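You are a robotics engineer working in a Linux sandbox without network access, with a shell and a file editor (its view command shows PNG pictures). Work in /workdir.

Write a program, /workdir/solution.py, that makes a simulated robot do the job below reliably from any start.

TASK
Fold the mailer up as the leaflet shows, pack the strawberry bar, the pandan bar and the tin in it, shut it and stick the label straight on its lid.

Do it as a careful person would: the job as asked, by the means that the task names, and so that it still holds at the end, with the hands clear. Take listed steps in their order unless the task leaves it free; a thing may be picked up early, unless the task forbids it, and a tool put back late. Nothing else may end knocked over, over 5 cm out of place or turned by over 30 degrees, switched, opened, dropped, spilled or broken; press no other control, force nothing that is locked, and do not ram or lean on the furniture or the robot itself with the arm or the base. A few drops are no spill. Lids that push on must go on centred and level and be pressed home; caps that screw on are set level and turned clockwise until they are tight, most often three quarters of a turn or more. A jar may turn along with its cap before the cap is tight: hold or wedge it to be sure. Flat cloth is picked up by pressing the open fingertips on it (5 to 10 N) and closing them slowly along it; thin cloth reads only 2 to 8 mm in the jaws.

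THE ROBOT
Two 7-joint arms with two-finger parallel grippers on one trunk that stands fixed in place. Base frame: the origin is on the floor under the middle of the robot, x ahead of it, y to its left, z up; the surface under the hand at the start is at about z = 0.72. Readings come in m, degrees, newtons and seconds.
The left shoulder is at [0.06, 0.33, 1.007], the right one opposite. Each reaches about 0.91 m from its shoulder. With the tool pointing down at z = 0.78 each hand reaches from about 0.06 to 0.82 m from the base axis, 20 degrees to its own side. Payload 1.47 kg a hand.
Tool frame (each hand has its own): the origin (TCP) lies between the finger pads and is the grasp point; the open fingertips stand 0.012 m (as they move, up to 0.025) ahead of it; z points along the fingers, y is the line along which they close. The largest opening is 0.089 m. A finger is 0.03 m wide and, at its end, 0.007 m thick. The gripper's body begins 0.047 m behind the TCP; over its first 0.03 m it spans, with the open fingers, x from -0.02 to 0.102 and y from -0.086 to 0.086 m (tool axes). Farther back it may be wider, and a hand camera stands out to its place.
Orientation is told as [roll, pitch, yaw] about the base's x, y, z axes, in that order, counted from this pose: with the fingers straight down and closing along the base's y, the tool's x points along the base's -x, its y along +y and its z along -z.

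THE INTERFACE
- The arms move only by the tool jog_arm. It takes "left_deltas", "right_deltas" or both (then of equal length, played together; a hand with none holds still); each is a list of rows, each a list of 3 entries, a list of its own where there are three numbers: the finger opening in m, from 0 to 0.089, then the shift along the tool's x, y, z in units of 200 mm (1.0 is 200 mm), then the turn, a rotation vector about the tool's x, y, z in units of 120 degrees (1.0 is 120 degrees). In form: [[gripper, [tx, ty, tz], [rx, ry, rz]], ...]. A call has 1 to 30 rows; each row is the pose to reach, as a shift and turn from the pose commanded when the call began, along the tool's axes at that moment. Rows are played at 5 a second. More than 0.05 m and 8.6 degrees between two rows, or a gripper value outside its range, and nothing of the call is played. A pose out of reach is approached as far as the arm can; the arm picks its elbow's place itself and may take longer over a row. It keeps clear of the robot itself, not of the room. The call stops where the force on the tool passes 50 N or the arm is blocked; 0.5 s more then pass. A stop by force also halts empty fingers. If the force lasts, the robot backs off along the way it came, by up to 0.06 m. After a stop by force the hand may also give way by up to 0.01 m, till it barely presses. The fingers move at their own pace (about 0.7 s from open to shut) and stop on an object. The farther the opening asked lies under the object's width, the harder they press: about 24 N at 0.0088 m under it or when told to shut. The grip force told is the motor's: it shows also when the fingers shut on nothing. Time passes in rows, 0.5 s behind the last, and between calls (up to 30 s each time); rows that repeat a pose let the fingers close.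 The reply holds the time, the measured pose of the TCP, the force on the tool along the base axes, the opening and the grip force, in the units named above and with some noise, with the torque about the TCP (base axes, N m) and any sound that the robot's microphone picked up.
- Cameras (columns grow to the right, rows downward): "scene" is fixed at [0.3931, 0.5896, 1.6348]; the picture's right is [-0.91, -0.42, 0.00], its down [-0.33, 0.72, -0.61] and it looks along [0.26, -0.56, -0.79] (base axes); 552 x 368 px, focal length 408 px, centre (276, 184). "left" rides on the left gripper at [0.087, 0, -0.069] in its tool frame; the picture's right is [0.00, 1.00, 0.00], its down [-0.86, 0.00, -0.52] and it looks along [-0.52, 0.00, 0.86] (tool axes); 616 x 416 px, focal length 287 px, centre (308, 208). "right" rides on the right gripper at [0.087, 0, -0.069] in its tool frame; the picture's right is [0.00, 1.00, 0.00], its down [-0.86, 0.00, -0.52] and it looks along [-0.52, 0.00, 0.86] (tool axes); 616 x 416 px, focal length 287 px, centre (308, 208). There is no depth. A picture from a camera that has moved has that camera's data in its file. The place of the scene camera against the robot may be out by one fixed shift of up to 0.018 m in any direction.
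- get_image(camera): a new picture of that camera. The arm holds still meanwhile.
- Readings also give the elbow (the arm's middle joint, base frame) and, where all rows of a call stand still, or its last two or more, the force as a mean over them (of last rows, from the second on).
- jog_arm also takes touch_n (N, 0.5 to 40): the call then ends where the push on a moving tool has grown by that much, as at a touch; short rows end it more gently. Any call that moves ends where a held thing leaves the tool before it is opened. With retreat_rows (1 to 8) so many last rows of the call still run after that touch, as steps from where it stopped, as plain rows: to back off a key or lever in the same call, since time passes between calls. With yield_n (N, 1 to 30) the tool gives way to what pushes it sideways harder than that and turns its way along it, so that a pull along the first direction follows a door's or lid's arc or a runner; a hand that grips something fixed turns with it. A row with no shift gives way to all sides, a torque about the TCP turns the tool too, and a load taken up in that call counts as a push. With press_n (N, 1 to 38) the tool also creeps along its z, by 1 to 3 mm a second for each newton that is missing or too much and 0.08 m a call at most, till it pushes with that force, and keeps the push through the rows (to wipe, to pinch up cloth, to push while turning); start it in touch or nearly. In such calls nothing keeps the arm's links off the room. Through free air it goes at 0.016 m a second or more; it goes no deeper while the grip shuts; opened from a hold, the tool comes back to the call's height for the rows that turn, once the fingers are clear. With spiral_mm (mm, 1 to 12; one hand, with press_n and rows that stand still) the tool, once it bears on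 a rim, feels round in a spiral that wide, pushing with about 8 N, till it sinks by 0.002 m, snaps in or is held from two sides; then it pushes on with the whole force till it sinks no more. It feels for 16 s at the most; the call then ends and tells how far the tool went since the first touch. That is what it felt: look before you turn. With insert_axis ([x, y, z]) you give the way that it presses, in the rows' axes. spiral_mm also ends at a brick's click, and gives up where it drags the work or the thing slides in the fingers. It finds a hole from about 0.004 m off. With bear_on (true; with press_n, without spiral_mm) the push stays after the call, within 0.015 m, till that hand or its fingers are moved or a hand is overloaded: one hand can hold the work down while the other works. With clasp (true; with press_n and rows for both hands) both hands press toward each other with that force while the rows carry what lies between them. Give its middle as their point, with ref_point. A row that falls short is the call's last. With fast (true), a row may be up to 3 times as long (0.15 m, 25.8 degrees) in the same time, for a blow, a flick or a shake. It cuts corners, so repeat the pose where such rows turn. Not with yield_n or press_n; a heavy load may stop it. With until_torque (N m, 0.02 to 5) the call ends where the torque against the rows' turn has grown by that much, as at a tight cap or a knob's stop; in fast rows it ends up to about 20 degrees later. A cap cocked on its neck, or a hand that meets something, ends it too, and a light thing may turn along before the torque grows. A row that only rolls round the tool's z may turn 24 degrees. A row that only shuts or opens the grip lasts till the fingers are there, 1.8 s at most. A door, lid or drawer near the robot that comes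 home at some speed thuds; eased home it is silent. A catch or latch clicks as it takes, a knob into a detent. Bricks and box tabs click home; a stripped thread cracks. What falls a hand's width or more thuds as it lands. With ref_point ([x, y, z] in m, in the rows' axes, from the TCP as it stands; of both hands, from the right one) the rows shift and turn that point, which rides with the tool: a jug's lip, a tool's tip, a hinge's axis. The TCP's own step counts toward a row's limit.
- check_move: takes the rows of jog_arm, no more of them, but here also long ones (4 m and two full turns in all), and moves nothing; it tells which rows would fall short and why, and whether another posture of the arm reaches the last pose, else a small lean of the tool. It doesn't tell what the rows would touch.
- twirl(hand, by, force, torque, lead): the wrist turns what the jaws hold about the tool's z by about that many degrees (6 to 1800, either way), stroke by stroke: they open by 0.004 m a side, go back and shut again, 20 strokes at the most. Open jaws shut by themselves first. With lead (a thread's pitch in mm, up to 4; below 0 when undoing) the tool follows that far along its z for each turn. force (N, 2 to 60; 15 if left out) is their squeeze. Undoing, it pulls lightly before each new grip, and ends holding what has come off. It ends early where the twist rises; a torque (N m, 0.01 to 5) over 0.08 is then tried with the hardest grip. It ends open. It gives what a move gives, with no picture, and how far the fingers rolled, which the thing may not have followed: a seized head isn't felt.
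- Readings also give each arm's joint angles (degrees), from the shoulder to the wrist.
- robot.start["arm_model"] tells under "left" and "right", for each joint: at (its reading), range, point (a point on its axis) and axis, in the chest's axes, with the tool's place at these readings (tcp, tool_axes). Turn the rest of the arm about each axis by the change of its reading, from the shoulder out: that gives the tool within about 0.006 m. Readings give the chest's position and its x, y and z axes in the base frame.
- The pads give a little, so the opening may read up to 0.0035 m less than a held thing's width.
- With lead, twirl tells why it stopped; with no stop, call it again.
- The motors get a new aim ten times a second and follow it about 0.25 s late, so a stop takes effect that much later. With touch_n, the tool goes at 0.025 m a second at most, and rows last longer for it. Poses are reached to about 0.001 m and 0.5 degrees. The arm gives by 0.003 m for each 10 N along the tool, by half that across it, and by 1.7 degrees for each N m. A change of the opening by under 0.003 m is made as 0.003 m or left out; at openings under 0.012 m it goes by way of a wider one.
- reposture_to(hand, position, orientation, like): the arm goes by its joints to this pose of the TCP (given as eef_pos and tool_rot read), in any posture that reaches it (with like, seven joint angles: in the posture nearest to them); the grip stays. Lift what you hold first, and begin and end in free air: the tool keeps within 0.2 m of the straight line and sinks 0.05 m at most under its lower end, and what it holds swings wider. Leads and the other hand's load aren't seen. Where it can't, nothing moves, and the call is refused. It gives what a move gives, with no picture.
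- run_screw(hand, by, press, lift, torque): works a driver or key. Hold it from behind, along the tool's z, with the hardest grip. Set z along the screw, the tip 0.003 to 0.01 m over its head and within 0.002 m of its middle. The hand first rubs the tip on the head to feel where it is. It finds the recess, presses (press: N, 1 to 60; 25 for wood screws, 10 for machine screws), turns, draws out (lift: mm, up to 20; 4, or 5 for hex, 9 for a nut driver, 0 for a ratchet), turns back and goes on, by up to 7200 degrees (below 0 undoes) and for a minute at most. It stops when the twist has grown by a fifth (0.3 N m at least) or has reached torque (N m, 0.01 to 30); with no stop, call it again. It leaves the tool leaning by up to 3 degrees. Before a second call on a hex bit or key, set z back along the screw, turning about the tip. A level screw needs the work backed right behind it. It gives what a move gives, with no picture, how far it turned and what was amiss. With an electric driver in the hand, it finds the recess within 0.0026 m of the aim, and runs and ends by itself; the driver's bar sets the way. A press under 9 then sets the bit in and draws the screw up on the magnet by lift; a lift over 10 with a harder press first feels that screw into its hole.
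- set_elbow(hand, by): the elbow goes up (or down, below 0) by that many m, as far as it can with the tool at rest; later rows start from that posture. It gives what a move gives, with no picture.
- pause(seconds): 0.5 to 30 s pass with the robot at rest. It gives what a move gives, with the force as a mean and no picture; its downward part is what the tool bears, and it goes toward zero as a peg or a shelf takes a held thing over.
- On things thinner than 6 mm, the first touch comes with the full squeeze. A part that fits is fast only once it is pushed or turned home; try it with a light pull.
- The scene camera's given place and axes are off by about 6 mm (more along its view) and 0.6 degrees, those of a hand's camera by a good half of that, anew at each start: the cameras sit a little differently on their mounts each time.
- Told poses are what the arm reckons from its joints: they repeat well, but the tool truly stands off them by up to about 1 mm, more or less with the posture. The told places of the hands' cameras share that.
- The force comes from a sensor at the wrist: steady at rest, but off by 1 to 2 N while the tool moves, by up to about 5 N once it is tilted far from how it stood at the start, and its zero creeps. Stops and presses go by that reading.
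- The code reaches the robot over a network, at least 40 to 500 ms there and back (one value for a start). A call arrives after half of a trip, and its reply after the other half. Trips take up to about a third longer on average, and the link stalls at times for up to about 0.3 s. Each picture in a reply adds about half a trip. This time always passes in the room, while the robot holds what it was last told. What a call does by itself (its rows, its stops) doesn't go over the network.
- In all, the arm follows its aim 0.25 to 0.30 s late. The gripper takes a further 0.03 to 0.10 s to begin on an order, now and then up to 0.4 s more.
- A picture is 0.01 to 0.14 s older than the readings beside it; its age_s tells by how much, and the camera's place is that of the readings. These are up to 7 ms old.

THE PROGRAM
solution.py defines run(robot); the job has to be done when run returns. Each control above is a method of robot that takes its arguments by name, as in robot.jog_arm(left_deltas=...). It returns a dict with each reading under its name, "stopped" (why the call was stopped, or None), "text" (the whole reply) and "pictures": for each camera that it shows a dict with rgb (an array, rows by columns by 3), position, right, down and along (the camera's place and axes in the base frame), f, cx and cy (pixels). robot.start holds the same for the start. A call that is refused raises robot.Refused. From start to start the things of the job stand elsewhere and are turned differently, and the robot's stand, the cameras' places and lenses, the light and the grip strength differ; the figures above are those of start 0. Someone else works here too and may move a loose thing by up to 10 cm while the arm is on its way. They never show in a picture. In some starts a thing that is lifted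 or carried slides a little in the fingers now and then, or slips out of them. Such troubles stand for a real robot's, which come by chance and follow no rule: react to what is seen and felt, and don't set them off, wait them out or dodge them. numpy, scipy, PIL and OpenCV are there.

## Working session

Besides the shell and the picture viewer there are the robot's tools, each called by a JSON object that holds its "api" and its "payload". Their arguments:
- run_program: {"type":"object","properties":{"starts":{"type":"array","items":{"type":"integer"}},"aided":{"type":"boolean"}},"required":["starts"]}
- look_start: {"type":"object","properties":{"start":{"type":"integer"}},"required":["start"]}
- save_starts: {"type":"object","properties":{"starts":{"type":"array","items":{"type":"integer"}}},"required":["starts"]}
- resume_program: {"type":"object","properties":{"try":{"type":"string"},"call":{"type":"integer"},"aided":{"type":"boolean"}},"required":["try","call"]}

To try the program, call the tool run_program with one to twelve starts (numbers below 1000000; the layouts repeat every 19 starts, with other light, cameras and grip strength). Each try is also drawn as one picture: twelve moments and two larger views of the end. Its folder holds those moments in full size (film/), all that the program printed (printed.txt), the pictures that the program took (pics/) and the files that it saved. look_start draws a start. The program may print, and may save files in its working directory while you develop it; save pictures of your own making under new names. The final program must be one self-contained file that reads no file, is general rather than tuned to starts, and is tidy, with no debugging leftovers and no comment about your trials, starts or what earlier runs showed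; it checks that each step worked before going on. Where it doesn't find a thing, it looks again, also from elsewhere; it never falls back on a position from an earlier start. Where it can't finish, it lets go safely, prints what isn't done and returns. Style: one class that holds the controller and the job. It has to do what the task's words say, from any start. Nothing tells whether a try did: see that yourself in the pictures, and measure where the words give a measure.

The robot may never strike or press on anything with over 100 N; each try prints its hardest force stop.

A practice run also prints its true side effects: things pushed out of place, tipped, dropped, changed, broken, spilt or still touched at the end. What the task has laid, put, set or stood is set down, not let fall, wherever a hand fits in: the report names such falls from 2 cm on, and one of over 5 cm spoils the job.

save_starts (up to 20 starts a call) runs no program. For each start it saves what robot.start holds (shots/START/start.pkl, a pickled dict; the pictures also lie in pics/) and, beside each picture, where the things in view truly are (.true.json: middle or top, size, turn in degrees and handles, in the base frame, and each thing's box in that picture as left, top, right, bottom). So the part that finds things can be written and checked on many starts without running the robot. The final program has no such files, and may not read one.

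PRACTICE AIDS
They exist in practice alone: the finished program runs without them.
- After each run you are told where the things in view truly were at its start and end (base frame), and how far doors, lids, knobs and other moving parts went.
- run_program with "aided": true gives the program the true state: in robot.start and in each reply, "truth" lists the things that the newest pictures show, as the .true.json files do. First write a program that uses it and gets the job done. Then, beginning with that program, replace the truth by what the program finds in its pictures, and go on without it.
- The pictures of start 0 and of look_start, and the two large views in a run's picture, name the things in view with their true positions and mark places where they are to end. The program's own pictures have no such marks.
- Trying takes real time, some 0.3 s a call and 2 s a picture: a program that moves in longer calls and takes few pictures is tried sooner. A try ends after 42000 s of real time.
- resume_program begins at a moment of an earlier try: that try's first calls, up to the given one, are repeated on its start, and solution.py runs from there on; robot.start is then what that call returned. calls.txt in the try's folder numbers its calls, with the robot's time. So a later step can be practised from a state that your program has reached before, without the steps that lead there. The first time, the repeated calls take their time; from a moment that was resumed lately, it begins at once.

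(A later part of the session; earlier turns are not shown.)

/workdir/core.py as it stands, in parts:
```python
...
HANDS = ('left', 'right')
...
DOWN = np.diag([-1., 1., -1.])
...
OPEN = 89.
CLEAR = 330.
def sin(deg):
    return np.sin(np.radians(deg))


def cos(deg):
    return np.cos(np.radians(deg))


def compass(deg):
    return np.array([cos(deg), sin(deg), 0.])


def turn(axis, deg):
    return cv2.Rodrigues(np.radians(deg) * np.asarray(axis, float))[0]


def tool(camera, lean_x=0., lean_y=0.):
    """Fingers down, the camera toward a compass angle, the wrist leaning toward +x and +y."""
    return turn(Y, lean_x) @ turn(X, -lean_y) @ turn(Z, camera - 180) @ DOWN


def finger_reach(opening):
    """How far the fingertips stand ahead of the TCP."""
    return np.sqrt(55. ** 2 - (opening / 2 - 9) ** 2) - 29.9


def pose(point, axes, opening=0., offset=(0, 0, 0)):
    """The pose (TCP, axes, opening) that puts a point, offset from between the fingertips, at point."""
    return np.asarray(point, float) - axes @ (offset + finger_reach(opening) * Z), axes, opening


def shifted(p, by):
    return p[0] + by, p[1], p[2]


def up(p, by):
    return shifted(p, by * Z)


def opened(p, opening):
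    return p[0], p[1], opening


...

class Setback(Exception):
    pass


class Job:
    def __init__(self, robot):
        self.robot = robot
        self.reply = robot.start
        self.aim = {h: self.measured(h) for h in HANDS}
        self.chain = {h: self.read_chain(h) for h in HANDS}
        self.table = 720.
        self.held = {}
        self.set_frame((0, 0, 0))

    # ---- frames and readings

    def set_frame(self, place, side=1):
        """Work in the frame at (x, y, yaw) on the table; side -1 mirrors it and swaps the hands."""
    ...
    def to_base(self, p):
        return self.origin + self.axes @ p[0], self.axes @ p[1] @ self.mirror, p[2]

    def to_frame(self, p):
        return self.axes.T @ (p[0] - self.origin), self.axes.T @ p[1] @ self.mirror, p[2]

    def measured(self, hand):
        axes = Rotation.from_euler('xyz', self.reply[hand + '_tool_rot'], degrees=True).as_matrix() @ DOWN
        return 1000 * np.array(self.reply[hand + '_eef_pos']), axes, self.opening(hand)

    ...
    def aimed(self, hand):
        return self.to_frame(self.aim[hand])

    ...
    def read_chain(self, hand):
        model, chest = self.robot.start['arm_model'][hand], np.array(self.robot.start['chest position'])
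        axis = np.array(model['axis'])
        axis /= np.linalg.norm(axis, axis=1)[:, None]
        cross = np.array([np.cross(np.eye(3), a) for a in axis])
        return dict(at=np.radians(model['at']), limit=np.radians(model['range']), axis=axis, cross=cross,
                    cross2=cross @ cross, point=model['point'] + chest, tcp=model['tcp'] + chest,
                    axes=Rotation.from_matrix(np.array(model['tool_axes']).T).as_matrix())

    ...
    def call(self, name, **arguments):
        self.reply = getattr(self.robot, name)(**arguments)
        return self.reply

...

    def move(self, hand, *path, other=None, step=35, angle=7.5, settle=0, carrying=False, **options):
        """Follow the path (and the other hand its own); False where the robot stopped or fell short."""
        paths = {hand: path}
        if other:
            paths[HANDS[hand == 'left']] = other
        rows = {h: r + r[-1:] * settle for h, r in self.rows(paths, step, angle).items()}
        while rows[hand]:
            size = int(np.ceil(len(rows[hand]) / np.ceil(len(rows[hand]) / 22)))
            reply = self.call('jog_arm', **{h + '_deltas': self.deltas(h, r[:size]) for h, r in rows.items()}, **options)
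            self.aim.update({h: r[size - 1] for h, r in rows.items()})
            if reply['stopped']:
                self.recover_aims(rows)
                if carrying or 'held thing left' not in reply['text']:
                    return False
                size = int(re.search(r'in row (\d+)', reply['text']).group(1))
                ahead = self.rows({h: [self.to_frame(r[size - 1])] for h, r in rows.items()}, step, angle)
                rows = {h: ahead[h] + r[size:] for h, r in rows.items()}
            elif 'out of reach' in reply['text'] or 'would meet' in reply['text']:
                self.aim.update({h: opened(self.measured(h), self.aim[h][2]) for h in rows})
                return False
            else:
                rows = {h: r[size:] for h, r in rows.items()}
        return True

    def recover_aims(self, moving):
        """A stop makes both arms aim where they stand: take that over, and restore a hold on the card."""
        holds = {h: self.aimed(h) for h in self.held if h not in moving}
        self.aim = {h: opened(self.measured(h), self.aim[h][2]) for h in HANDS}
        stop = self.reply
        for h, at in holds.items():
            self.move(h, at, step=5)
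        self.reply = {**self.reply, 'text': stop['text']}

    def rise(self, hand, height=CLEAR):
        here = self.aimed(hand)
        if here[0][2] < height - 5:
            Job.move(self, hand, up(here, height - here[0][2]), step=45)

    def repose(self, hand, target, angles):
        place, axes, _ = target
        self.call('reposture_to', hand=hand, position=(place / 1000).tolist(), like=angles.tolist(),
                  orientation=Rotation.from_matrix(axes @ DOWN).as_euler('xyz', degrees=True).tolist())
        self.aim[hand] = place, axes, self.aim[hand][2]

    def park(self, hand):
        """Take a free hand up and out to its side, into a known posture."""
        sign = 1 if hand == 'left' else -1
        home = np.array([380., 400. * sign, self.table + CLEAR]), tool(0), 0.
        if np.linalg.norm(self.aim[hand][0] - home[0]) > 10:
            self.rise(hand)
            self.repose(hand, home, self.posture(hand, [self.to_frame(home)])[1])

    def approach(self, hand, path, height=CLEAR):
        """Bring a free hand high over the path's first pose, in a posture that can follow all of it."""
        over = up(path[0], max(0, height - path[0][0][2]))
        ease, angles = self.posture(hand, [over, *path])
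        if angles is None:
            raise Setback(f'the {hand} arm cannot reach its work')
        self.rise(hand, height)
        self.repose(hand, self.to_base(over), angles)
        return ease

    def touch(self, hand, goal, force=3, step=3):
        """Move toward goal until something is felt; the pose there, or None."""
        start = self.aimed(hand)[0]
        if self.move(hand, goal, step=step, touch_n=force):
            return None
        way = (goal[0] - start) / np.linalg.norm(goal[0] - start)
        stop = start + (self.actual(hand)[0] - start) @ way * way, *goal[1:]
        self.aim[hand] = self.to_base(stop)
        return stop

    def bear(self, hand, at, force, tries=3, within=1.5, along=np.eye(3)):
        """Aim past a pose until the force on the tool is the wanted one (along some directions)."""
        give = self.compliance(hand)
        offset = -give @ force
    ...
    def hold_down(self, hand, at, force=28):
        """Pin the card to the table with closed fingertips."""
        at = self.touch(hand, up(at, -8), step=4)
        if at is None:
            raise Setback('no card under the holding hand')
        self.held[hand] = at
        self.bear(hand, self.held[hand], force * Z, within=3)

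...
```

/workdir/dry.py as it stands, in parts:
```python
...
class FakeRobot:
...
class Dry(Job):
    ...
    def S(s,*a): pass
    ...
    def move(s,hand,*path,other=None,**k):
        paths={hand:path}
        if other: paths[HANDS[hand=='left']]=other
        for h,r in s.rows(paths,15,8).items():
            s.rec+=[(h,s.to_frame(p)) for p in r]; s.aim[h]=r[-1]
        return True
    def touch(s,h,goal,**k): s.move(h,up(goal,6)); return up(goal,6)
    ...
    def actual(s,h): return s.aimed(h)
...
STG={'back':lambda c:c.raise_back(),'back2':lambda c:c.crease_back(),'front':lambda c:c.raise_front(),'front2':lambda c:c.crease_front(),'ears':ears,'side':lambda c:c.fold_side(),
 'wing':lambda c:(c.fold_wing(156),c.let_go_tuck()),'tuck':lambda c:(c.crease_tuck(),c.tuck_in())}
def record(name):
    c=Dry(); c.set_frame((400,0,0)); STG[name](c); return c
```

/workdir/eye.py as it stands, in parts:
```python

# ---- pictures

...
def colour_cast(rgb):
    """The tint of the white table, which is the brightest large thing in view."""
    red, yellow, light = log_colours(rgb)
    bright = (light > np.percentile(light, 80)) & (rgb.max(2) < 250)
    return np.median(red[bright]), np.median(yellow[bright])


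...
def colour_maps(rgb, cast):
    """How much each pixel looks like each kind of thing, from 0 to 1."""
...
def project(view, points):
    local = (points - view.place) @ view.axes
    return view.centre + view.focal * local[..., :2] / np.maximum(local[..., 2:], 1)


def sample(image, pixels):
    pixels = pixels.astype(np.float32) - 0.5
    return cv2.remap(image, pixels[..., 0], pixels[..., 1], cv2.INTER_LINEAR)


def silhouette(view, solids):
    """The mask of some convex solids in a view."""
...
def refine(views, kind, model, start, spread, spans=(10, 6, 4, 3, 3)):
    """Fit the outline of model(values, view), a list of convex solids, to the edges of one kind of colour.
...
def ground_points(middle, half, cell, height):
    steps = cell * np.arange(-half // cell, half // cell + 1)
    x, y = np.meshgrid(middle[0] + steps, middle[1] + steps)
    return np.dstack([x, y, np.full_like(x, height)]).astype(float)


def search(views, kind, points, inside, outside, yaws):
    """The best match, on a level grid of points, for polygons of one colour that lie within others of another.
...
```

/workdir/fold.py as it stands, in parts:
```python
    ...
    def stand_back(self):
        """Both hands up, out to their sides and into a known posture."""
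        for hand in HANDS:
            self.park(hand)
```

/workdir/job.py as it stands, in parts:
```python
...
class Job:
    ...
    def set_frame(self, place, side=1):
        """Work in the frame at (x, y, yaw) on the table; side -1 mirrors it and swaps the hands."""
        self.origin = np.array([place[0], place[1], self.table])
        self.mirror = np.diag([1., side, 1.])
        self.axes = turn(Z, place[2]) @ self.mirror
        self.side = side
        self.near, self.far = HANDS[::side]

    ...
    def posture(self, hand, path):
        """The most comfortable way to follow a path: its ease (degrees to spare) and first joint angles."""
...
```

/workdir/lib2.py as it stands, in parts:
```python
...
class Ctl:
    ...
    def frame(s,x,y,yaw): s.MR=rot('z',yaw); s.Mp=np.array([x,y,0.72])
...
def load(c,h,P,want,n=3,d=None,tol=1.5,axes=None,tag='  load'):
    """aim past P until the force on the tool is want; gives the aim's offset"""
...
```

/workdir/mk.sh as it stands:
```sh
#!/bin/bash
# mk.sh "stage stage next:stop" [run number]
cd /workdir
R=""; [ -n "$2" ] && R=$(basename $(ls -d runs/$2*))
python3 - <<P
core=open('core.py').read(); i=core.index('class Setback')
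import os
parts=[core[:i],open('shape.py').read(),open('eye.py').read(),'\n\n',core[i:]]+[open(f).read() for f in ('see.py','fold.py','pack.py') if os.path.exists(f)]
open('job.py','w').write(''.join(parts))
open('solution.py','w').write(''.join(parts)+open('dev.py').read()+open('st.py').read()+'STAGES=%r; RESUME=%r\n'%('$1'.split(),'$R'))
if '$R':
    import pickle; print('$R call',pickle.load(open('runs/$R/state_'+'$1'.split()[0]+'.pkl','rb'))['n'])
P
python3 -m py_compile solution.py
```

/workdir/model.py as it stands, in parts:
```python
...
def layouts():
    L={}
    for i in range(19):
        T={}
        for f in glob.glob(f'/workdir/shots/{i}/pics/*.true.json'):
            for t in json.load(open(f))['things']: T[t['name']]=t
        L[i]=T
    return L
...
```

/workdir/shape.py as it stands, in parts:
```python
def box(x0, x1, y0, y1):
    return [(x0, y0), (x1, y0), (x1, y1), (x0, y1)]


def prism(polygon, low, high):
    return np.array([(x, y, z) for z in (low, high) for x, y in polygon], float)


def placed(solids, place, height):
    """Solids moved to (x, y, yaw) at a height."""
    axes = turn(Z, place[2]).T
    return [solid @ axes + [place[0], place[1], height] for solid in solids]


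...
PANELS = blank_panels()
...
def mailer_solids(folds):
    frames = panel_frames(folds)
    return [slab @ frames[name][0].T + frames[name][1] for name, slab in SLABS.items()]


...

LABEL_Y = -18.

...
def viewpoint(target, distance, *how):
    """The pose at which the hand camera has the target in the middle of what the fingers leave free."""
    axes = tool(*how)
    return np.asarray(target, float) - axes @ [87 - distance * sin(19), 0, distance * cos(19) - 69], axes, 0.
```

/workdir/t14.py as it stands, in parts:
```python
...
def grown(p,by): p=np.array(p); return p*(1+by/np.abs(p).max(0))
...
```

View /workdir/v/a.png

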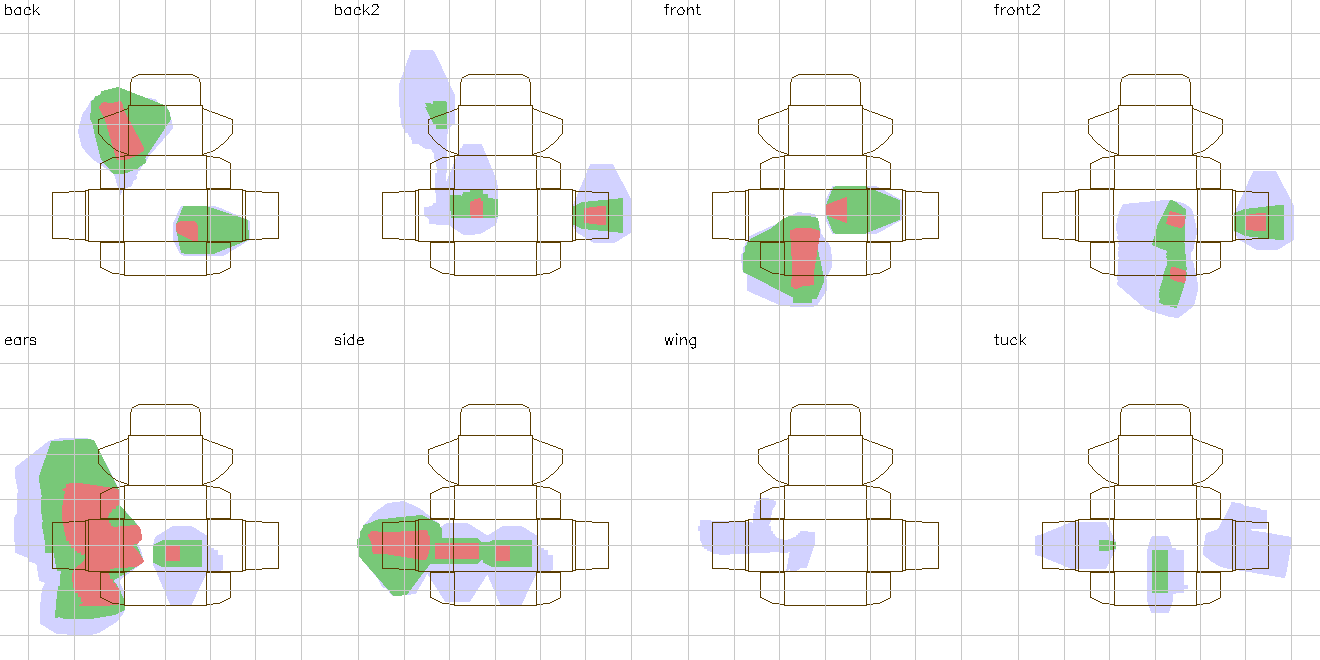

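```bash
cd /workdir; cat > t16.py <<'P'
exec(open('/workdir/dry.py').read())
import sys
for name in sys.argv[1:]:
    c=record(name); print(name,'(cols: yaw -24 | -8 | 8 | 24, each y=-120..180 step 60)')
    for x in (340,400,460,520,580):
        row=[]
        for yaw in (-24,-8,8,24):
            for y in (-120,-60,0,60,120,180):
                c.set_frame((x,y,yaw)); e=99
                for h,path in c.paths:
                    e=min(e,c.posture(h,path)[0])
                    if e<-50: break
                row.append(f'{e:3.0f}' if e>-50 else '  .')
            row.append(' |')
        print(x,''.join(row),flush=True)
P
(python3 t16.py back back2 front front2 > /tmp/e1 &) ; timeout 570 python3 t16.py ears side wing tuck > /tmp/e2; sleep 5; cat /tmp/e1 /tmp/e2
```

```text
back (cols: yaw -24 | -8 | 8 | 24, each y=-120..180 step 60)
340   . 10 20 26 17 26 | 12 19 26 27 24 17 | 14 19 25 21 20 21 | 18 22 16 12 11 12 |
400   .  . 11 20  4  1 |  . 21 31 33 29 24 | 24 28 34 32 31 32 | 29 31 26 22 21 21 |
460   .  .  .  . -3 11 |  .  .  . 16 27 30 |  . 19 32 38 38 38 | 38 37 36 33 31 32 |
520   .  .  .  .  .  . |  .  .  .  .  .  . |  .  .  .  .  9 15 |  . 20 31 36 37 38 |
580   .  .  .  .  .  . |  .  .  .  .  .  . |  .  .  .  .  .  . |  .  .  .  .  .  . |
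back2 (cols: yaw -24 | -8 | 8 | 24, each y=-120..180 step 60)
340   .  .  .  9 14 20 |  8  7  9 14 20 23 | 22 21 21 16 14 14 | 29 21 14  8  5  4 |
400   .  .  .  .  .  . |  .  . -5 10 14 12 | 34 33 31 27 25 25 | 37 30 24 19 16 16 |
460   .  .  .  .  .  . |  .  .  .  .  .  . |  . 12 19 21 18  8 | 38 37 34 30 28 27 |
520   .  .  .  .  .  . |  .  .  .  .  .  . |  .  .  .  .  .  . | 30 34 35 34 29 20 |
580   .  .  .  .  .  . |  .  .  .  .  .  . |  .  .  .  .  .  . |  .  .  .  .  .  . |
front (cols: yaw -24 | -8 | 8 | 24, each y=-120..180 step 60)
340  18 20 12  6 -2 -7 | 16 18 12  4 -7  . | 24 21 15  6 -5  . |  4 17 20 10  0  . |
400  27 28 20 15 10  8 | 24 27 19 12  7  2 | 21 21 19 13  6 -0 | -2 27 18 17  9  2 |
460  37 37 30 25 21 20 | 31 35 28 21 16 14 | 15 13 18 22 15 11 | -0  5 18 20 17 12 |
520  37 37 37 31 31 29 | 37 38 38 32 27 25 | 25 23 26 31 25 21 |  9  7 29 17 20 15 |
580  38 38 38 34 31 32 | 38 38 38 38 38 27 | 33 32 32 37 28  . | 15 17 17 18  .  . |
front2 (cols: yaw -24 | -8 | 8 | 24, each y=-120..180 step 60)
340   .  .  1  3  .  . |  6  4  7  9 -3 -6 |  7 19 20 19  8 -6 | -0 -4 17 28 18  7 |
400   2  4  9  9  0  . | 17 16 17 14  5 -4 | 16 31 31 23 13  3 |  8  1 16 31 23 13 |
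460  14 15 18 16 10  5 | 28 27 29 21 12  7 | 26 28 27 25 19 12 | 16 11 11 31 28 20 |
520  26 26 28 25 20 16 | 38 38 38 29 22 16 | 33 31 30 31 28 21 | 23 21 17 31 31 25 |
580  37 37 37 35 30 27 | 38 38 38 38 31 27 | 32 33 32 36 38 31 | 29 30 28 26 18  . |
ears (cols: yaw -24 | -8 | 8 | 24, each y=-120..180 step 60)
340  13 12  9  7  8 12 | 12  5 -7  .  . -7 |  4 -4  .  .  .  . |  5 -2  .  .  .  . |
400  22 23 21 19 19 22 | 20 13  7  4  6  8 | 10 -0 -3  .  .  . | 17  4 -5  .  .  . |
460   .  .  3  5 -6  . | 28 22 18 16 17 19 | 27 20 12  6  3  5 | 20 12 -0 -3 -8  . |
520   .  .  .  .  .  . | 25 27 29 27 21  3 | 12  6 16 17 15 16 |  3 -4  0  6 10  6 |
580   .  .  .  .  .  . |  .  .  .  .  .  . |  2 11 20 27 26 11 |  7  3  4 11 17  . |
side (cols: yaw -24 | -8 | 8 | 24, each y=-120..180 step 60)
340   5  6 10 21 21 20 |  2 20 22 19 17 15 | 12 17 12  8  7  9 | 17 10  2 -5 -9 -6 |
400   1 19 14  7 11 19 | 12 14 13 15 18  6 | 18 21 18 19 19 20 | 25 19 13  9  7  8 |
460  -1 -3 -1  4 11 18 | 12  5  6 14 10  6 | 28 13 23 24 20 13 | 20 15  6  7 18 20 |
520  -3  2  7 12 18 24 | 12  6  0 -1 -2  4 | 12  6 12 12  7 14 |  3 -4  0 10 19 25 |
580   .  3  9 15 21 17 | 10  5 -0 -2  4 10 |  2 11 13  7  5  4 |  7  3  4 11 12  . |
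wing (cols: yaw -24 | -8 | 8 | 24, each y=-120..180 step 60)
340  23 25 20 16  8  2 | 27 18 11  7  4 -5 | 19 16  5 -7-10-12 | 17  7  2-12  .  . |
400   3 22 26 25 22 16 | 34 28 23 20 15 13 | 32 24 15  9  6  7 | 19 16 10  6 -7 -8 |
460   .  .  .  .  .  . | 27 32 34 30 25 25 | 32 31 25 21 19 19 | 21 -5 25 16 10  8 |
520   .  .  .  .  .  . |  .  .  . -7 -5  . | 33 32 34 32 31 25 | 25 29 32 27 12  . |
580   .  .  .  .  .  . |  .  .  .  .  .  . |  5 16 20 18  0  . | 22 20 -2  .  .  . |
tuck (cols: yaw -24 | -8 | 8 | 24, each y=-120..180 step 60)
340   .  .  . -6 -7 -4 |  8  7 -4 -3 -2  6 |  2 11  8  . 12 10 |  0  8  8  0  9 13 |
400   4 -4  1 -2 -2 -5 | 14 -2  . -3 12 15 | 11 17  . 16 20  . | 10 17 17 16 18  . |
460  -4 -3 -3  2  6  . |  6  .  8 21 15  . | 18  5 32 30 -5  . | 20 27 27 23  .  . |
520  -3  8 14 16  .  . | 15 31 29  8  .  . | 28 31 24  .  .  . | 25 30 19  .  .  . |
580  18 23  2  .  .  . | 28 14  .  .  .  . | 23 -4  .  .  .  . |  .  .  .  .  .  . |
```

```bash
cd /workdir; mkdir -p old; cp core.py shape.py eye.py fold.py pack.py dev.py st.py old/; python3 - <<'P'
import re
s=open('core.py').read()
s=s.replace('''class Setback(Exception):
    pass


''','')
s=s.replace("Setback(","RuntimeError(")
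s=s.replace('''        self.table = 720.
        self.held = {}
''','''        self.table = 720.
        self.held = {}
        self.cast = {}
        self.mount = {h: np.zeros(6) for h in HANDS}
        self.place, self.folds = None, {}
        self.edge, self.board, self.label = None, None, None
''')
s=s.replace('''    def move(self, hand, *path, other=None,''','''    def follow(self, hand, *path, other=None,''')
s=s.replace('''    def recover_aims(self''','''    def move(self, hand, *path, **how):
        if not self.follow(hand, *path, **how):
            raise RuntimeError(f'the {hand} arm was stopped on its way')

    def recover_aims(self''')
s=s.replace("            self.move(h, at, step=5)\n        self.reply","            self.follow(h, at, step=5)\n        self.reply")
s=s.replace("Job.move(self, hand, up(","self.follow(hand, up(")
s=s.replace("if self.move(hand, goal, step=step, touch_n=force):","if self.follow(hand, goal, step=step, touch_n=force):")
i=s.index("    def repose(self"); j=s.index("    def touch(self")
s=s[:i]+'''    def repose(self, hand, target, angles):
        """Go by the joints to a base-frame pose; False where the robot finds no way."""
        place, axes, _ = target
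        try:
            self.call('reposture_to', hand=hand, position=(place / 1000).tolist(), like=angles.tolist(),
                      orientation=Rotation.from_matrix(axes @ DOWN).as_euler('xyz', degrees=True).tolist())
        except self.robot.Refused:
            return False
        self.aim[hand] = place, axes, self.aim[hand][2]
        if np.linalg.norm(self.measured(hand)[0] - place) > 10:
            self.recover_aims([hand])
            return False
        return True

    def park(self, hand):
        """Take a hand up and out to its side, into a known posture."""
        sign = 1 if hand == 'left' else -1
        home = np.array([380., 400. * sign, self.table + CLEAR]), tool(0), 0.
        if np.linalg.norm(self.aim[hand][0] - home[0]) > 10:
            self.rise(hand)
            if not self.repose(hand, home, self.posture(hand, [self.to_frame(home)])[1]):
                self.follow(hand, self.to_frame((home[0], *self.aim[hand][1:])))

    def approach(self, hand, path, height=CLEAR):
        """Bring a hand high over the path's first pose, in a posture that can follow all of it."""
        over = up(path[0], max(0, height - path[0][0][2]))
        ease, angles = self.posture(hand, [over, *path])
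        if angles is None:
            raise RuntimeError(f'the {hand} arm cannot reach its work')
        self.rise(hand, height)
        if not self.repose(hand, self.to_base(over), angles):
            self.park(hand)
            if not self.repose(hand, self.to_base(over), angles):
                raise RuntimeError(f'the {hand} arm finds no way to its work')
        return ease

'''+s[j:]
s+='''
    def withdraw(self):
        """After a setback: ease off, let go and draw both hands back along their fingers."""
        self.held = {}
        for hand in sorted(HANDS, key=lambda h: -self.aim[h][0][2]):
            here = self.actual(hand)
            self.aim[hand] = self.to_base(opened(self.aimed(hand), here[2]))
            if here[0][2] < CLEAR - 60:
                here = opened(here, min(OPEN, here[2] + 16))
                self.follow(hand, here, step=6, settle=2)
                self.follow(hand, shifted(here, 20 * Z - 70 * here[1][:, 2]), step=12)
            self.rise(hand)
'''
open('core.py','w').write(s)
s=open('mk.sh').read().replace("class Setback","class Job").replace("('see.py','fold.py','pack.py')","('see.py','fold.py','pack.py','flow.py')")
open('mk.sh','w').write(s)

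s=open('shape.py').read()
s+='''

def finger_solids(p):
    """The fingers and knuckles of a hand at a pose."""
    tcp, axes, opening = p
    gap, reach = opening / 2, finger_reach(opening)
    finger = np.vstack([prism(box(-16, 16, gap, gap + 7), reach, reach), prism(box(-19, 19, gap, gap + 28), reach - 56, reach - 38)])
    knuckles = prism(box(-20, 20, -52 - 0.41 * opening, 52 + 0.41 * opening), -60, reach - 54)
    return [solid @ axes.T + tcp for solid in (finger, finger * [1, -1, 1], knuckles)]


# Views for truing up a hand camera: distance, camera, lean toward x, lean toward y.
TRUING_VIEWS = [(440, 205, 0, 0), (400, -80, 0, 25), (400, 0, -25, 0), (380, 90, 0, 10)]
BOARD, FEEDER = box(-100, 100, -75, 75), box(-46, 97, -60, 60)

# Where each stage wants the mailer, seen from the left: the best (x, y, yaw), the leeway in each, the points that
# need the table under them, and the room that the hands need beside the feeder and beside the lower board.
STAGES = {
    'back': ((400, 40, 12), (45, 90, 9), [(-42, -40), (-18, -205)], [(92, 275, 0, 165)], []),
    'front': ((480, -20, 0), (80, 80, 12), [(-150, 15), (-150, 60), (-32, -205)], [(-60, 60, -285, 0)], []),
    'side': ((455, -40, 0), (55, 70, 9), [(-58, 93), (-58, -93), (-32, 262)],
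             [(-160, 230, 0, 275), (-110, 66, 0, 304)], [(-135, 137, 0, 227), (-32, 32, 0, 280)]),
    'shut': ((450, 10, -4), (40, 60, 8), [(-60, 96), (-60, -96)], [(-100, 100, 0, 150)], [(-140, 140, -225, 0)])}


def clearance(places, side, polygon, rooms):
    """For each place, how far a polygon on the table stays from some rectangles that ride with the mailer."""
    corners = np.array(polygon)[:, :2]
    points = np.linspace(corners, np.roll(corners, 1, 0), 8, endpoint=False).reshape(-1, 2) - places[:, None, :2]
    c, s = cos(places[:, 2:]), sin(places[:, 2:])
    x, y = c * points[..., 0] + s * points[..., 1], side * (c * points[..., 1] - s * points[..., 0])
    return np.min([np.maximum(np.maximum(x0 - x, x - x1), np.maximum(y0 - y, y - y1)).min(1)
                   for x0, x1, y0, y1 in rooms], 0)
'''
open('shape.py','w').write(s)
P
cat > see.py <<'P'

    # ---- seeing

    def snap(self, hand):
        """A picture of a hand's camera, made ready for measuring."""
        self.call('pause', seconds=0.5)
        picture = self.picture(hand)
        cast = self.cast.setdefault(hand, colour_cast(picture['rgb']))
        axes = Rotation.from_matrix(np.transpose([picture[k] for k in ('right', 'down', 'along')])).as_matrix()
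        view = SimpleNamespace(hand=hand, place=1000 * np.array(picture['position']), axes=axes, focal=picture['f'],
                               centre=np.array([picture['cx'], picture['cy']]), maps=colour_maps(picture['rgb'], cast),
                               known=np.ones(picture['rgb'].shape[:2], np.float32))
        view.place, view.axes = remounted(view, self.mount[hand])
        view.known -= cv2.dilate(silhouette(view, finger_solids(self.measured(hand))), np.ones((19, 19)))
        return view

    def picture(self, hand):
        return self.robot.get_image(camera=hand)['pictures'][hand]

    def peer(self, hand, target, *how):
        """A picture of a target from a viewpoint."""
        at = viewpoint(target, *how)
        self.approach(hand, [at], min(CLEAR, at[0][2]))
        if self.aim[hand][2] > 0:
            self.move(hand, at)
        return self.snap(hand)

    def survey(self, attempt):
        """Find the blank, true up both hand cameras on its outline and note what stands round it."""
        views, outlines = [], [panel[3] for panel in PANELS.values()]
        self.stand_back()
        for side in (1, -1):
            self.set_frame((0, 0, 0), side)
            views.append(self.peer(self.near, (470 + 40 * attempt, 180 - 70 * attempt, 0), 560, 200))
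            place, score = search(views, 'card', ground_points((480, 50), 500, 6, self.table + 2), outlines,
                                  [box(-150, 330, -170, 170), box(-80, 80, -270, 270)], range(-60, 61, 3))
            if score < 0.55:
                raise RuntimeError('the blank is not in sight')
            target = min(place[0] + 70, 520), max(side * place[1], -40), 0
            views += [self.peer(self.near, target, *how) for how in TRUING_VIEWS]
            self.park(self.near)
        blank = mailer_solids({})

        def as_seen(values, view):
            origin, axes = remounted(view, values[3:9] if view.hand == 'left' else values[9:])
            return [(s - origin) @ axes @ view.axes.T + view.place for s in placed(blank, values, self.table)]

        values, support = refine(views, 'card', as_seen, [*place] + 12 * [0], [30, 30, 10] + 2 * [4, 4, 4, .5, .5, .5],
                                 (14, 10, 6, 4, 3, 3))
        self.S(f'survey {score:.2f} {support:.2f} {values.round(1)}')
        if support < 0.75:
            raise RuntimeError('the pictures of the blank do not agree')
        self.place = values[:3]
        for view in views:
            view.place, view.axes = remounted(view, values[3:9] if view.hand == 'left' else values[9:])
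        self.mount = {'left': self.mount['left'] + values[3:9], 'right': self.mount['right'] + values[9:]}
        self.find_surroundings(views)

    def find_surroundings(self, views):
        """The table's front edge, the sample board and the label on its feeder."""
        points = ground_points(self.place - [150, 0, 0], 300, 2, self.table)
        shares = [sample(v.known * (1 - silhouette(v, self.mailer())), project(v, points)) for v in views]
        light = sum(sample(v.maps['light'], project(v, points)) * share for v, share in zip(views, shares))
        profile = light.sum(0) / (sum(shares).sum(0) + 1)
        profile = np.maximum(profile, 0.5 * profile.max())[points[0, :, 0] < self.place[0] - 50]
        self.edge = points[0, 2 + np.argmax(profile[4:] - profile[:-4]), 0]
        self.board, score = search(views, 'board', ground_points(self.place + [150, -300, 0], 330, 5, self.table + 6),
                                   [BOARD], [grown(BOARD, 20)], range(0, 180, 5))
        self.S(f'edge {self.edge:.0f} board {self.board.round()} {score:.2f}')
        if score < 0.4:
            raise RuntimeError('the sample board is not in sight')
        self.label = self.find_label(views, self.place + [170, 300, 0], 330)

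    def find_label(self, views, near, reach):
        """The white label, framed on three sides by its dark feeder."""
        place, score = search(views, 'label', ground_points(near, reach, 4, self.table + FEEDER_HEIGHT), [LABEL],
                              [box(-22, 95, -59, 59), LABEL], range(-70, 71, 4))
        place, support = refine(views, 'label', lambda v, _: placed([prism(LABEL, 0, 0.2)], v, self.table + FEEDER_HEIGHT),
                                place, (5, 5, 8), (6, 4, 3, 3))
        self.S(f'label {place.round(1)} {score:.2f} {support:.2f}')
        if score < 0.5:
            raise RuntimeError('the label is not in sight')
        return place

    def mailer(self):
        return placed(mailer_solids(self.folds), self.place, self.table)

    def look(self, expected=None):
        """Measure the mailer's place and folds from both sides; the folds just worked on may be at any angle."""
        for attempt in range(3):
            views = []
            for hand in HANDS:
                self.rise(hand)
            for side in (1, -1):
                self.set_frame((*self.place[:2], 0), side)
                views.append(self.peer(self.near, (10, 20, 70), 400 + 40 * attempt, 190 + 10 * attempt, 8, 28))
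            self.place, folds, support = measure_mailer(views, self.place, self.folds, expected or {}, self.table)
            self.report(views, folds, support, expected)
            if support > 0.45:
                self.folds = folds
                return
        raise RuntimeError('the mailer does not look as it should')

    # ---- placing the mailer

    def best_place(self, stage, side):
        """The cheapest place for a stage, by the arms' comfort and the room there and on the way; and its cost."""
        ideal, leeway, supports, tall, low = STAGES[stage]
        flat = self.folds.get('back', 0) < 70
        grid = np.mgrid[330:self.place[0] + 30 if flat else 620:12, -170:210:12, -24:25:4].reshape(3, -1).T
        places = np.vstack([self.place, grid])
        cost = (((places * [1, side, side] - ideal) / leeway) ** 2).sum(1)
        cost[1:] += 0.7
        for x, y in supports:
            cost += np.maximum(self.edge + 10 - places[:, 0] - x * cos(places[:, 2]) + side * y * sin(places[:, 2]), 0)
        for polygon, place, height, rooms in ((FEEDER, self.label, 80, tall), (BOARD, self.board, 35, low)):
            polygon = placed([prism(polygon, 0, 0)[:4]], place, 0)[0]
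            card = [(*np.sort(s[:, 0])[[0, -1]], *np.sort(side * s[:, 1])[[0, -1]])
                    for s in mailer_solids(self.folds) if s[:, 2].min() < height]
            cost += np.maximum(12 - clearance(places, side, polygon, card + rooms), 0) ** 2 / 25
            for part in (0.33, 0.66):
                cost += np.maximum(4 - clearance(self.place + part * (places - self.place), side, polygon, card), 0) ** 2 / 25
        return places[np.argmin(cost)], cost.min()

    def make_room(self, stage, *sides):
        """Move the mailer where a stage is best done, from the better of the sides, and work in that frame."""
        side = min(sides, key=lambda s: self.best_place(stage, s)[1])
        for _ in range(2):
            place, cost = self.best_place(stage, side)
            self.S(f'room {stage} {side} {self.place.round()} -> {place.round()} cost {cost:.1f}')
            if np.allclose(place, self.place):
                break
            self.slide(place)
            self.look()
        self.set_frame(self.place, side)

    def slide(self, place):
        """Move the mailer to (x, y, yaw): held by its front wall, or under two fingertips while that lies flat."""
        upright = self.folds.get('front', 0) > 70
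        grip = pose([-56.4, 0, 48], tool(90)) if upright else pose([-25, 0, 3], tool(180), OPEN)
        options = []
        for side in (1, -1):
            self.set_frame(place, side)
            end = self.to_base(grip)
            self.set_frame(self.place, side)
            end = self.to_frame(end)
            options.append((self.posture(self.near, [up(grip, 300), grip, end])[0], side, end))
        _, side, end = max(options, key=lambda option: option[0])
        self.set_frame(self.place, side)
        hand = self.near
        self.approach(hand, [grip, end])
        if upright:
            self.move(hand, opened(up(grip, 70), 44), step=45)
            self.move(hand, opened(grip, 44), step=20)
            self.move(hand, grip, settle=1)
            self.move(hand, up(grip, 1), up(end, 1), end, step=10, angle=3)
            self.move(hand, opened(end, 30), opened(up(end, 60), 30))
        else:
            self.move(hand, up(grip, 12), step=45)
            self.hold_down(hand, grip, 14)
            sunk = self.aimed(hand)[0] - grip[0]
            self.move(hand, shifted(end, sunk), step=10, angle=3)
            self.S('dragged', hand)
            del self.held[hand]
            self.move(hand, up(end, 30), step=8)
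        self.place = place
P
python3 - <<'P'
s=open('/workdir/eye.py').read()
s=s.replace('''def sample(image''','''def remounted(view, mount):
    """A camera's place and axes, shifted (mm) and turned (degrees) on its mount."""
    return view.place + view.axes @ mount[:3], view.axes @ turn(mount[3:], 1)


def sample(image''')
s+='''

def measure_mailer(views, place, folds, expected, table):
    """The mailer's place and fold angles that best explain the card in the views, and the fit's support."""
    folds = {**folds, **expected}
    names = list(folds)
    start = np.r_[place, list(folds.values())]
    evidence = [(2 * view.maps['card'] - 1) * view.known for view in views]

    def model(values, _=None):
        return placed(mailer_solids(dict(zip(names, values[3:]))), values, table)

    def overlap(values):
        solids = model(values)
        covered = sum(np.vdot(silhouette(view, solids), e) for view, e in zip(views, evidence))
        return covered - 3 * np.abs(values - start)[3:].sum()

    def climb(values, free, sizes):
        best = overlap(values)
        for size in sizes:
            for step in [sign * size * (0.4 if i == 2 else 1) * unit[i] for i in free for sign in (1, -1)] * 2:
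                while (score := overlap(values + step)) > best:
                    values, best = values + step, score
        return values

    unit, worked = np.eye(len(start)), [3 + names.index(name) for name in expected]
    values = climb(start, range(3), (8, 3))
    for i in worked:
        values = max((values + (angle - values[i]) * unit[i] for angle in [start[i], *range(0, 131, 10)]), key=overlap)
    values = climb(values, [0, 1, 2, *worked], (16, 6))
    values = climb(values, range(len(start)), (3,))
    values, support = refine(views, 'card', model, values, [6, 6, 4] + [2] * len(names), (8, 5, 3, 3))
    return values[:3], dict(zip(names, values[3:])), support
'''
open('/workdir/eye.py','w').write(s)
s=open('/workdir/shape.py').read()
s=s.replace("LABEL_Y = -18.","LABEL, LABEL_Y, FEEDER_HEIGHT = box(-46, 46, -50, 50), -18., 75.4")
s=s.replace('''def prism(''','''def grown(polygon, by):
    return polygon * (1 + by / np.abs(polygon).max(0))


def prism(''')
open('/workdir/shape.py','w').write(s)
P
sed -i 's/Setback(/RuntimeError(/; s/Job.move(self, /self.follow(/' fold.py pack.py; ./mk.sh survey
cat > t17.py <<'P'
exec(open('/workdir/dry.py').read())
import sys
EDGE={}
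SV={}
for f in glob.glob('/workdir/runs/*/survey.pkl'): SV[int(f.split('start')[1].split('/')[0])%19]=pickle.load(open(f,'rb'))[1]
REC={n:record(n) for n in STG}
def ease(names,place,side):
    o=[]
    for n in names:
        c=REC[n]; c.set_frame(place,side); o.append(round(min(c.posture(h if side>0 else HANDS[h=='left'],p)[0] for h,p in c.paths)))
    return o
E=dict(zip(range(19),[379,229,329,229,229,229,229,229,229,329,329,229,229,229,379,229,379,329,229]))
for i,T in layouts().items():
    T={**T,**SV.get(i,{})}; pl=lambda t:np.array([1000*t['centre'][0],1000*t['centre'][1],(t['yaw']+180)%180-90])
    J=Job(FakeRobot(i)); J.S=lambda *a:0; J.place=pl(T['mailer']); J.label=pl(T['label']); J.edge=E[i]
    if 'tin' not in T or 'strawberry bar' not in T: print(i,'no items'); continue
    t=T['tin']; J.board=np.r_[(1000*np.array(t['centre'])-68*compass(t['yaw'])-4*compass(t['yaw']+90))[:2],t['yaw']]
    o=[]
    def go(stage,sides,names):
        (p,c),s=min(((J.best_place(stage,s),s) for s in sides),key=lambda r:r[0][1]); o.append(f"{stage[:2]}{s:+d} {'=' if np.allclose(p,J.place) else p.round().astype(int)} c{c:.0f} e{ease(names,p,s)}"); J.place=p; return s
    o.append(str(J.place.astype(int)))
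    go('back',[1],['back','back2']); J.folds={'back':93}; go('front',[1,-1],['front','front2']); J.folds['front']=93
    s=go('side',[1,-1],['ears','side']); n='left ' if s>0 else 'right '; J.folds.update({n+k:90 for k in('outer','top','inner','back ear','front ear')})
    s=go('side',[-s],['ears','side']); n='left ' if s>0 else 'right '; J.folds.update({n+k:90 for k in('outer','top','inner','back ear','front ear')})
    go('shut',[1],['wing']); o.append(str(ease(['wing','tuck'],J.place,-1)))
    print(i,*o,sep=' | ',flush=True)
P
python3 t17.py
```

```text
0 | [498   5  18] | ba+1 [426  34  12] c1 e[35, 31] | fr-1 [546  22   0] c1 e[37, 38] | si-1 [450  34   0] c1 e[15, 15] | si+1 [450 -50   0] c1 e[17, 10] | sh+1 [462  10  -4] c1 e[31] | [28, 23]
1 | [372 -25  -7] | ba+1 [390 -38   8] c2 e[29, 31] | fr+1 [426 -26   0] c1 e[20, 27] | si-1 [426  34   0] c1 e[12, 19] | si+1 [ 414 -110    0] c2 e[21, 15] | sh+1 [450  22  -4] c1 e[28] | [27, 2]
2 | [453  88  -4] | ba+1 [402  34  12] c1 e[31, 27] | fr-1 [498  22   0] c1 e[32, 34] | si+1 [450 -38   0] c1 e[16, 13] | si-1 [450  34   0] c1 e[15, 15] | sh+1 = c1 e[25] | [30, -99]
3 | [424  41  -4] | ba+1 [414  10  12] c1 e[34, 31] | fr+1 [426  10   4] c1 e[16, 27] | si-1 [426  46   4] c1 e[14, 15] | si+1 [438 -62   0] c1 e[17, 8] | sh+1 [450  10  -4] c1 e[29] | [26, 10]
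4 | [377 -13  14] | ba+1 [378 -26   8] c2 e[28, 29] | fr-1 [426  22   0] c1 e[20, 28] | si-1 [426  46   0] c1 e[13, 15] | si+1 [426 -98  -4] c2 e[20, 12] | sh+1 [450  46  -4] c1 e[27] | [29, -2]
5 | [388 100   2] | ba+1 [366  46  12] c2 e[24, 20] | fr+1 [474 -26   0] c1 e[30, 30] | si+1 = c0 e[18, 6] | si-1 [402  34  -4] c2 e[7, 26] | sh+1 = c2 e[18] | [20, 3]
6 | [401  29  13] | ba+1 [378  34   4] c2 e[31, 27] | fr-1 [450  46   0] c1 e[24, 26] | si-1 [450  70   0] c1 e[19, 11] | si+1 [450 -62   0] c1 e[18, 9] | sh+1 [450  34  -4] c1 e[28] | [28, -2]
7 | [419  91 -21] | ba+1 [378  46  12] c1 e[26, 22] | fr-1 [438  22  -4] c1 e[18, 27] | si+1 [426 -38  -4] c1 e[13, 16] | si-1 [450 118  -4] c2 e[26, 24] | sh+1 = c3 e[22] | [33, 18]
8 | [415  62   0] | ba+1 [402  34  12] c1 e[31, 27] | fr-1 [450  46   4] c1 e[31, 29] | si-1 [438  70   0] c1 e[18, 9] | si+1 [450 -38   0] c1 e[16, 13] | sh+1 [450  22  -4] c1 e[28] | [27, 2]
9 | [451  27  18] | ba+1 [402  34  12] c1 e[31, 27] | fr-1 [498  22   0] c1 e[32, 34] | si+1 [450 -38   0] c1 e[16, 13] | si-1 [426  34   0] c1 e[12, 19] | sh+1 = c1 e[20] | [26, -99]
10 | [504 124   2] | ba+1 [402  46  12] c1 e[30, 26] | fr-1 [498  22   0] c1 e[32, 34] | si+1 [450 -38   0] c1 e[16, 13] | si-1 [438  46   0] c1 e[15, 13] | sh+1 = c1 e[22] | [29, -99]
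11 | [407  73  -1] | ba+1 [378  34   8] c1 e[29, 25] | fr-1 [414  46  -4] c2 e[19, 30] | si+1 [402 -38  -4] c2 e[10, 19] | si-1 [414 118   0] c3 e[22, 17] | sh+1 [450 118   0] c4 e[22] | [33, 19]
12 | [405  82  11] | ba+1 [402  46  12] c1 e[30, 26] | fr-1 [450  22   0] c1 e[26, 26] | si+1 [438 -38   0] c1 e[14, 15] | si-1 [390  46  -4] c2 e[6, 25] | sh+1 [414  22 -12] c3 e[27] | [19, 5]
13 | [346 150   7] | ba+1 [366 118  12] c2 e[22, 17] | fr-1 [426  22  -4] c1 e[20, 29] | si+1 = c1 e[8, 13] | si-1 [342  34   0] c5 e[-14, 20] | sh+1 [354  70  -8] c8 e[9] | [19, 11]
14 | [524 162 -30] | ba+1 [426  70  12] c1 e[34, 30] | fr-1 [546  22   0] c1 e[37, 38] | si+1 [450 -38   0] c1 e[16, 13] | si-1 [450  34   0] c1 e[15, 15] | sh+1 = c0 e[25] | [30, -99]
15 | [376  30  27] | ba+1 [402  34  12] c1 e[31, 27] | fr+1 [450  -2   0] c1 e[28, 27] | si-1 [450  34   4] c1 e[16, 13] | si+1 [450 -62   0] c1 e[18, 9] | sh+1 [450  34  -4] c1 e[28] | [28, -2]
16 | [560  16   3] | ba+1 [426  34  12] c1 e[35, 31] | fr-1 [546  22   0] c1 e[37, 38] | si+1 [450 -38   0] c1 e[16, 13] | si-1 [450  34   0] c1 e[15, 15] | sh+1 = c0 e[25] | [30, -99]
17 | [467   7 -22] | ba+1 [402  34  12] c1 e[31, 27] | fr-1 [498  22   0] c1 e[32, 34] | si-1 = c1 e[22, 8] | si+1 [450 -38   0] c1 e[16, 13] | sh+1 [450  10  -4] c1 e[29] | [26, 10]
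18 | [390   7   8] | ba+1 = c0 e[33, 29] | fr-1 [450  22  -4] c1 e[18, 25] | si+1 [450 -38  -4] c1 e[17, 13] | si-1 [438  58   0] c1 e[16, 9] | sh+1 = c1 e[21] | [30, -4]
```

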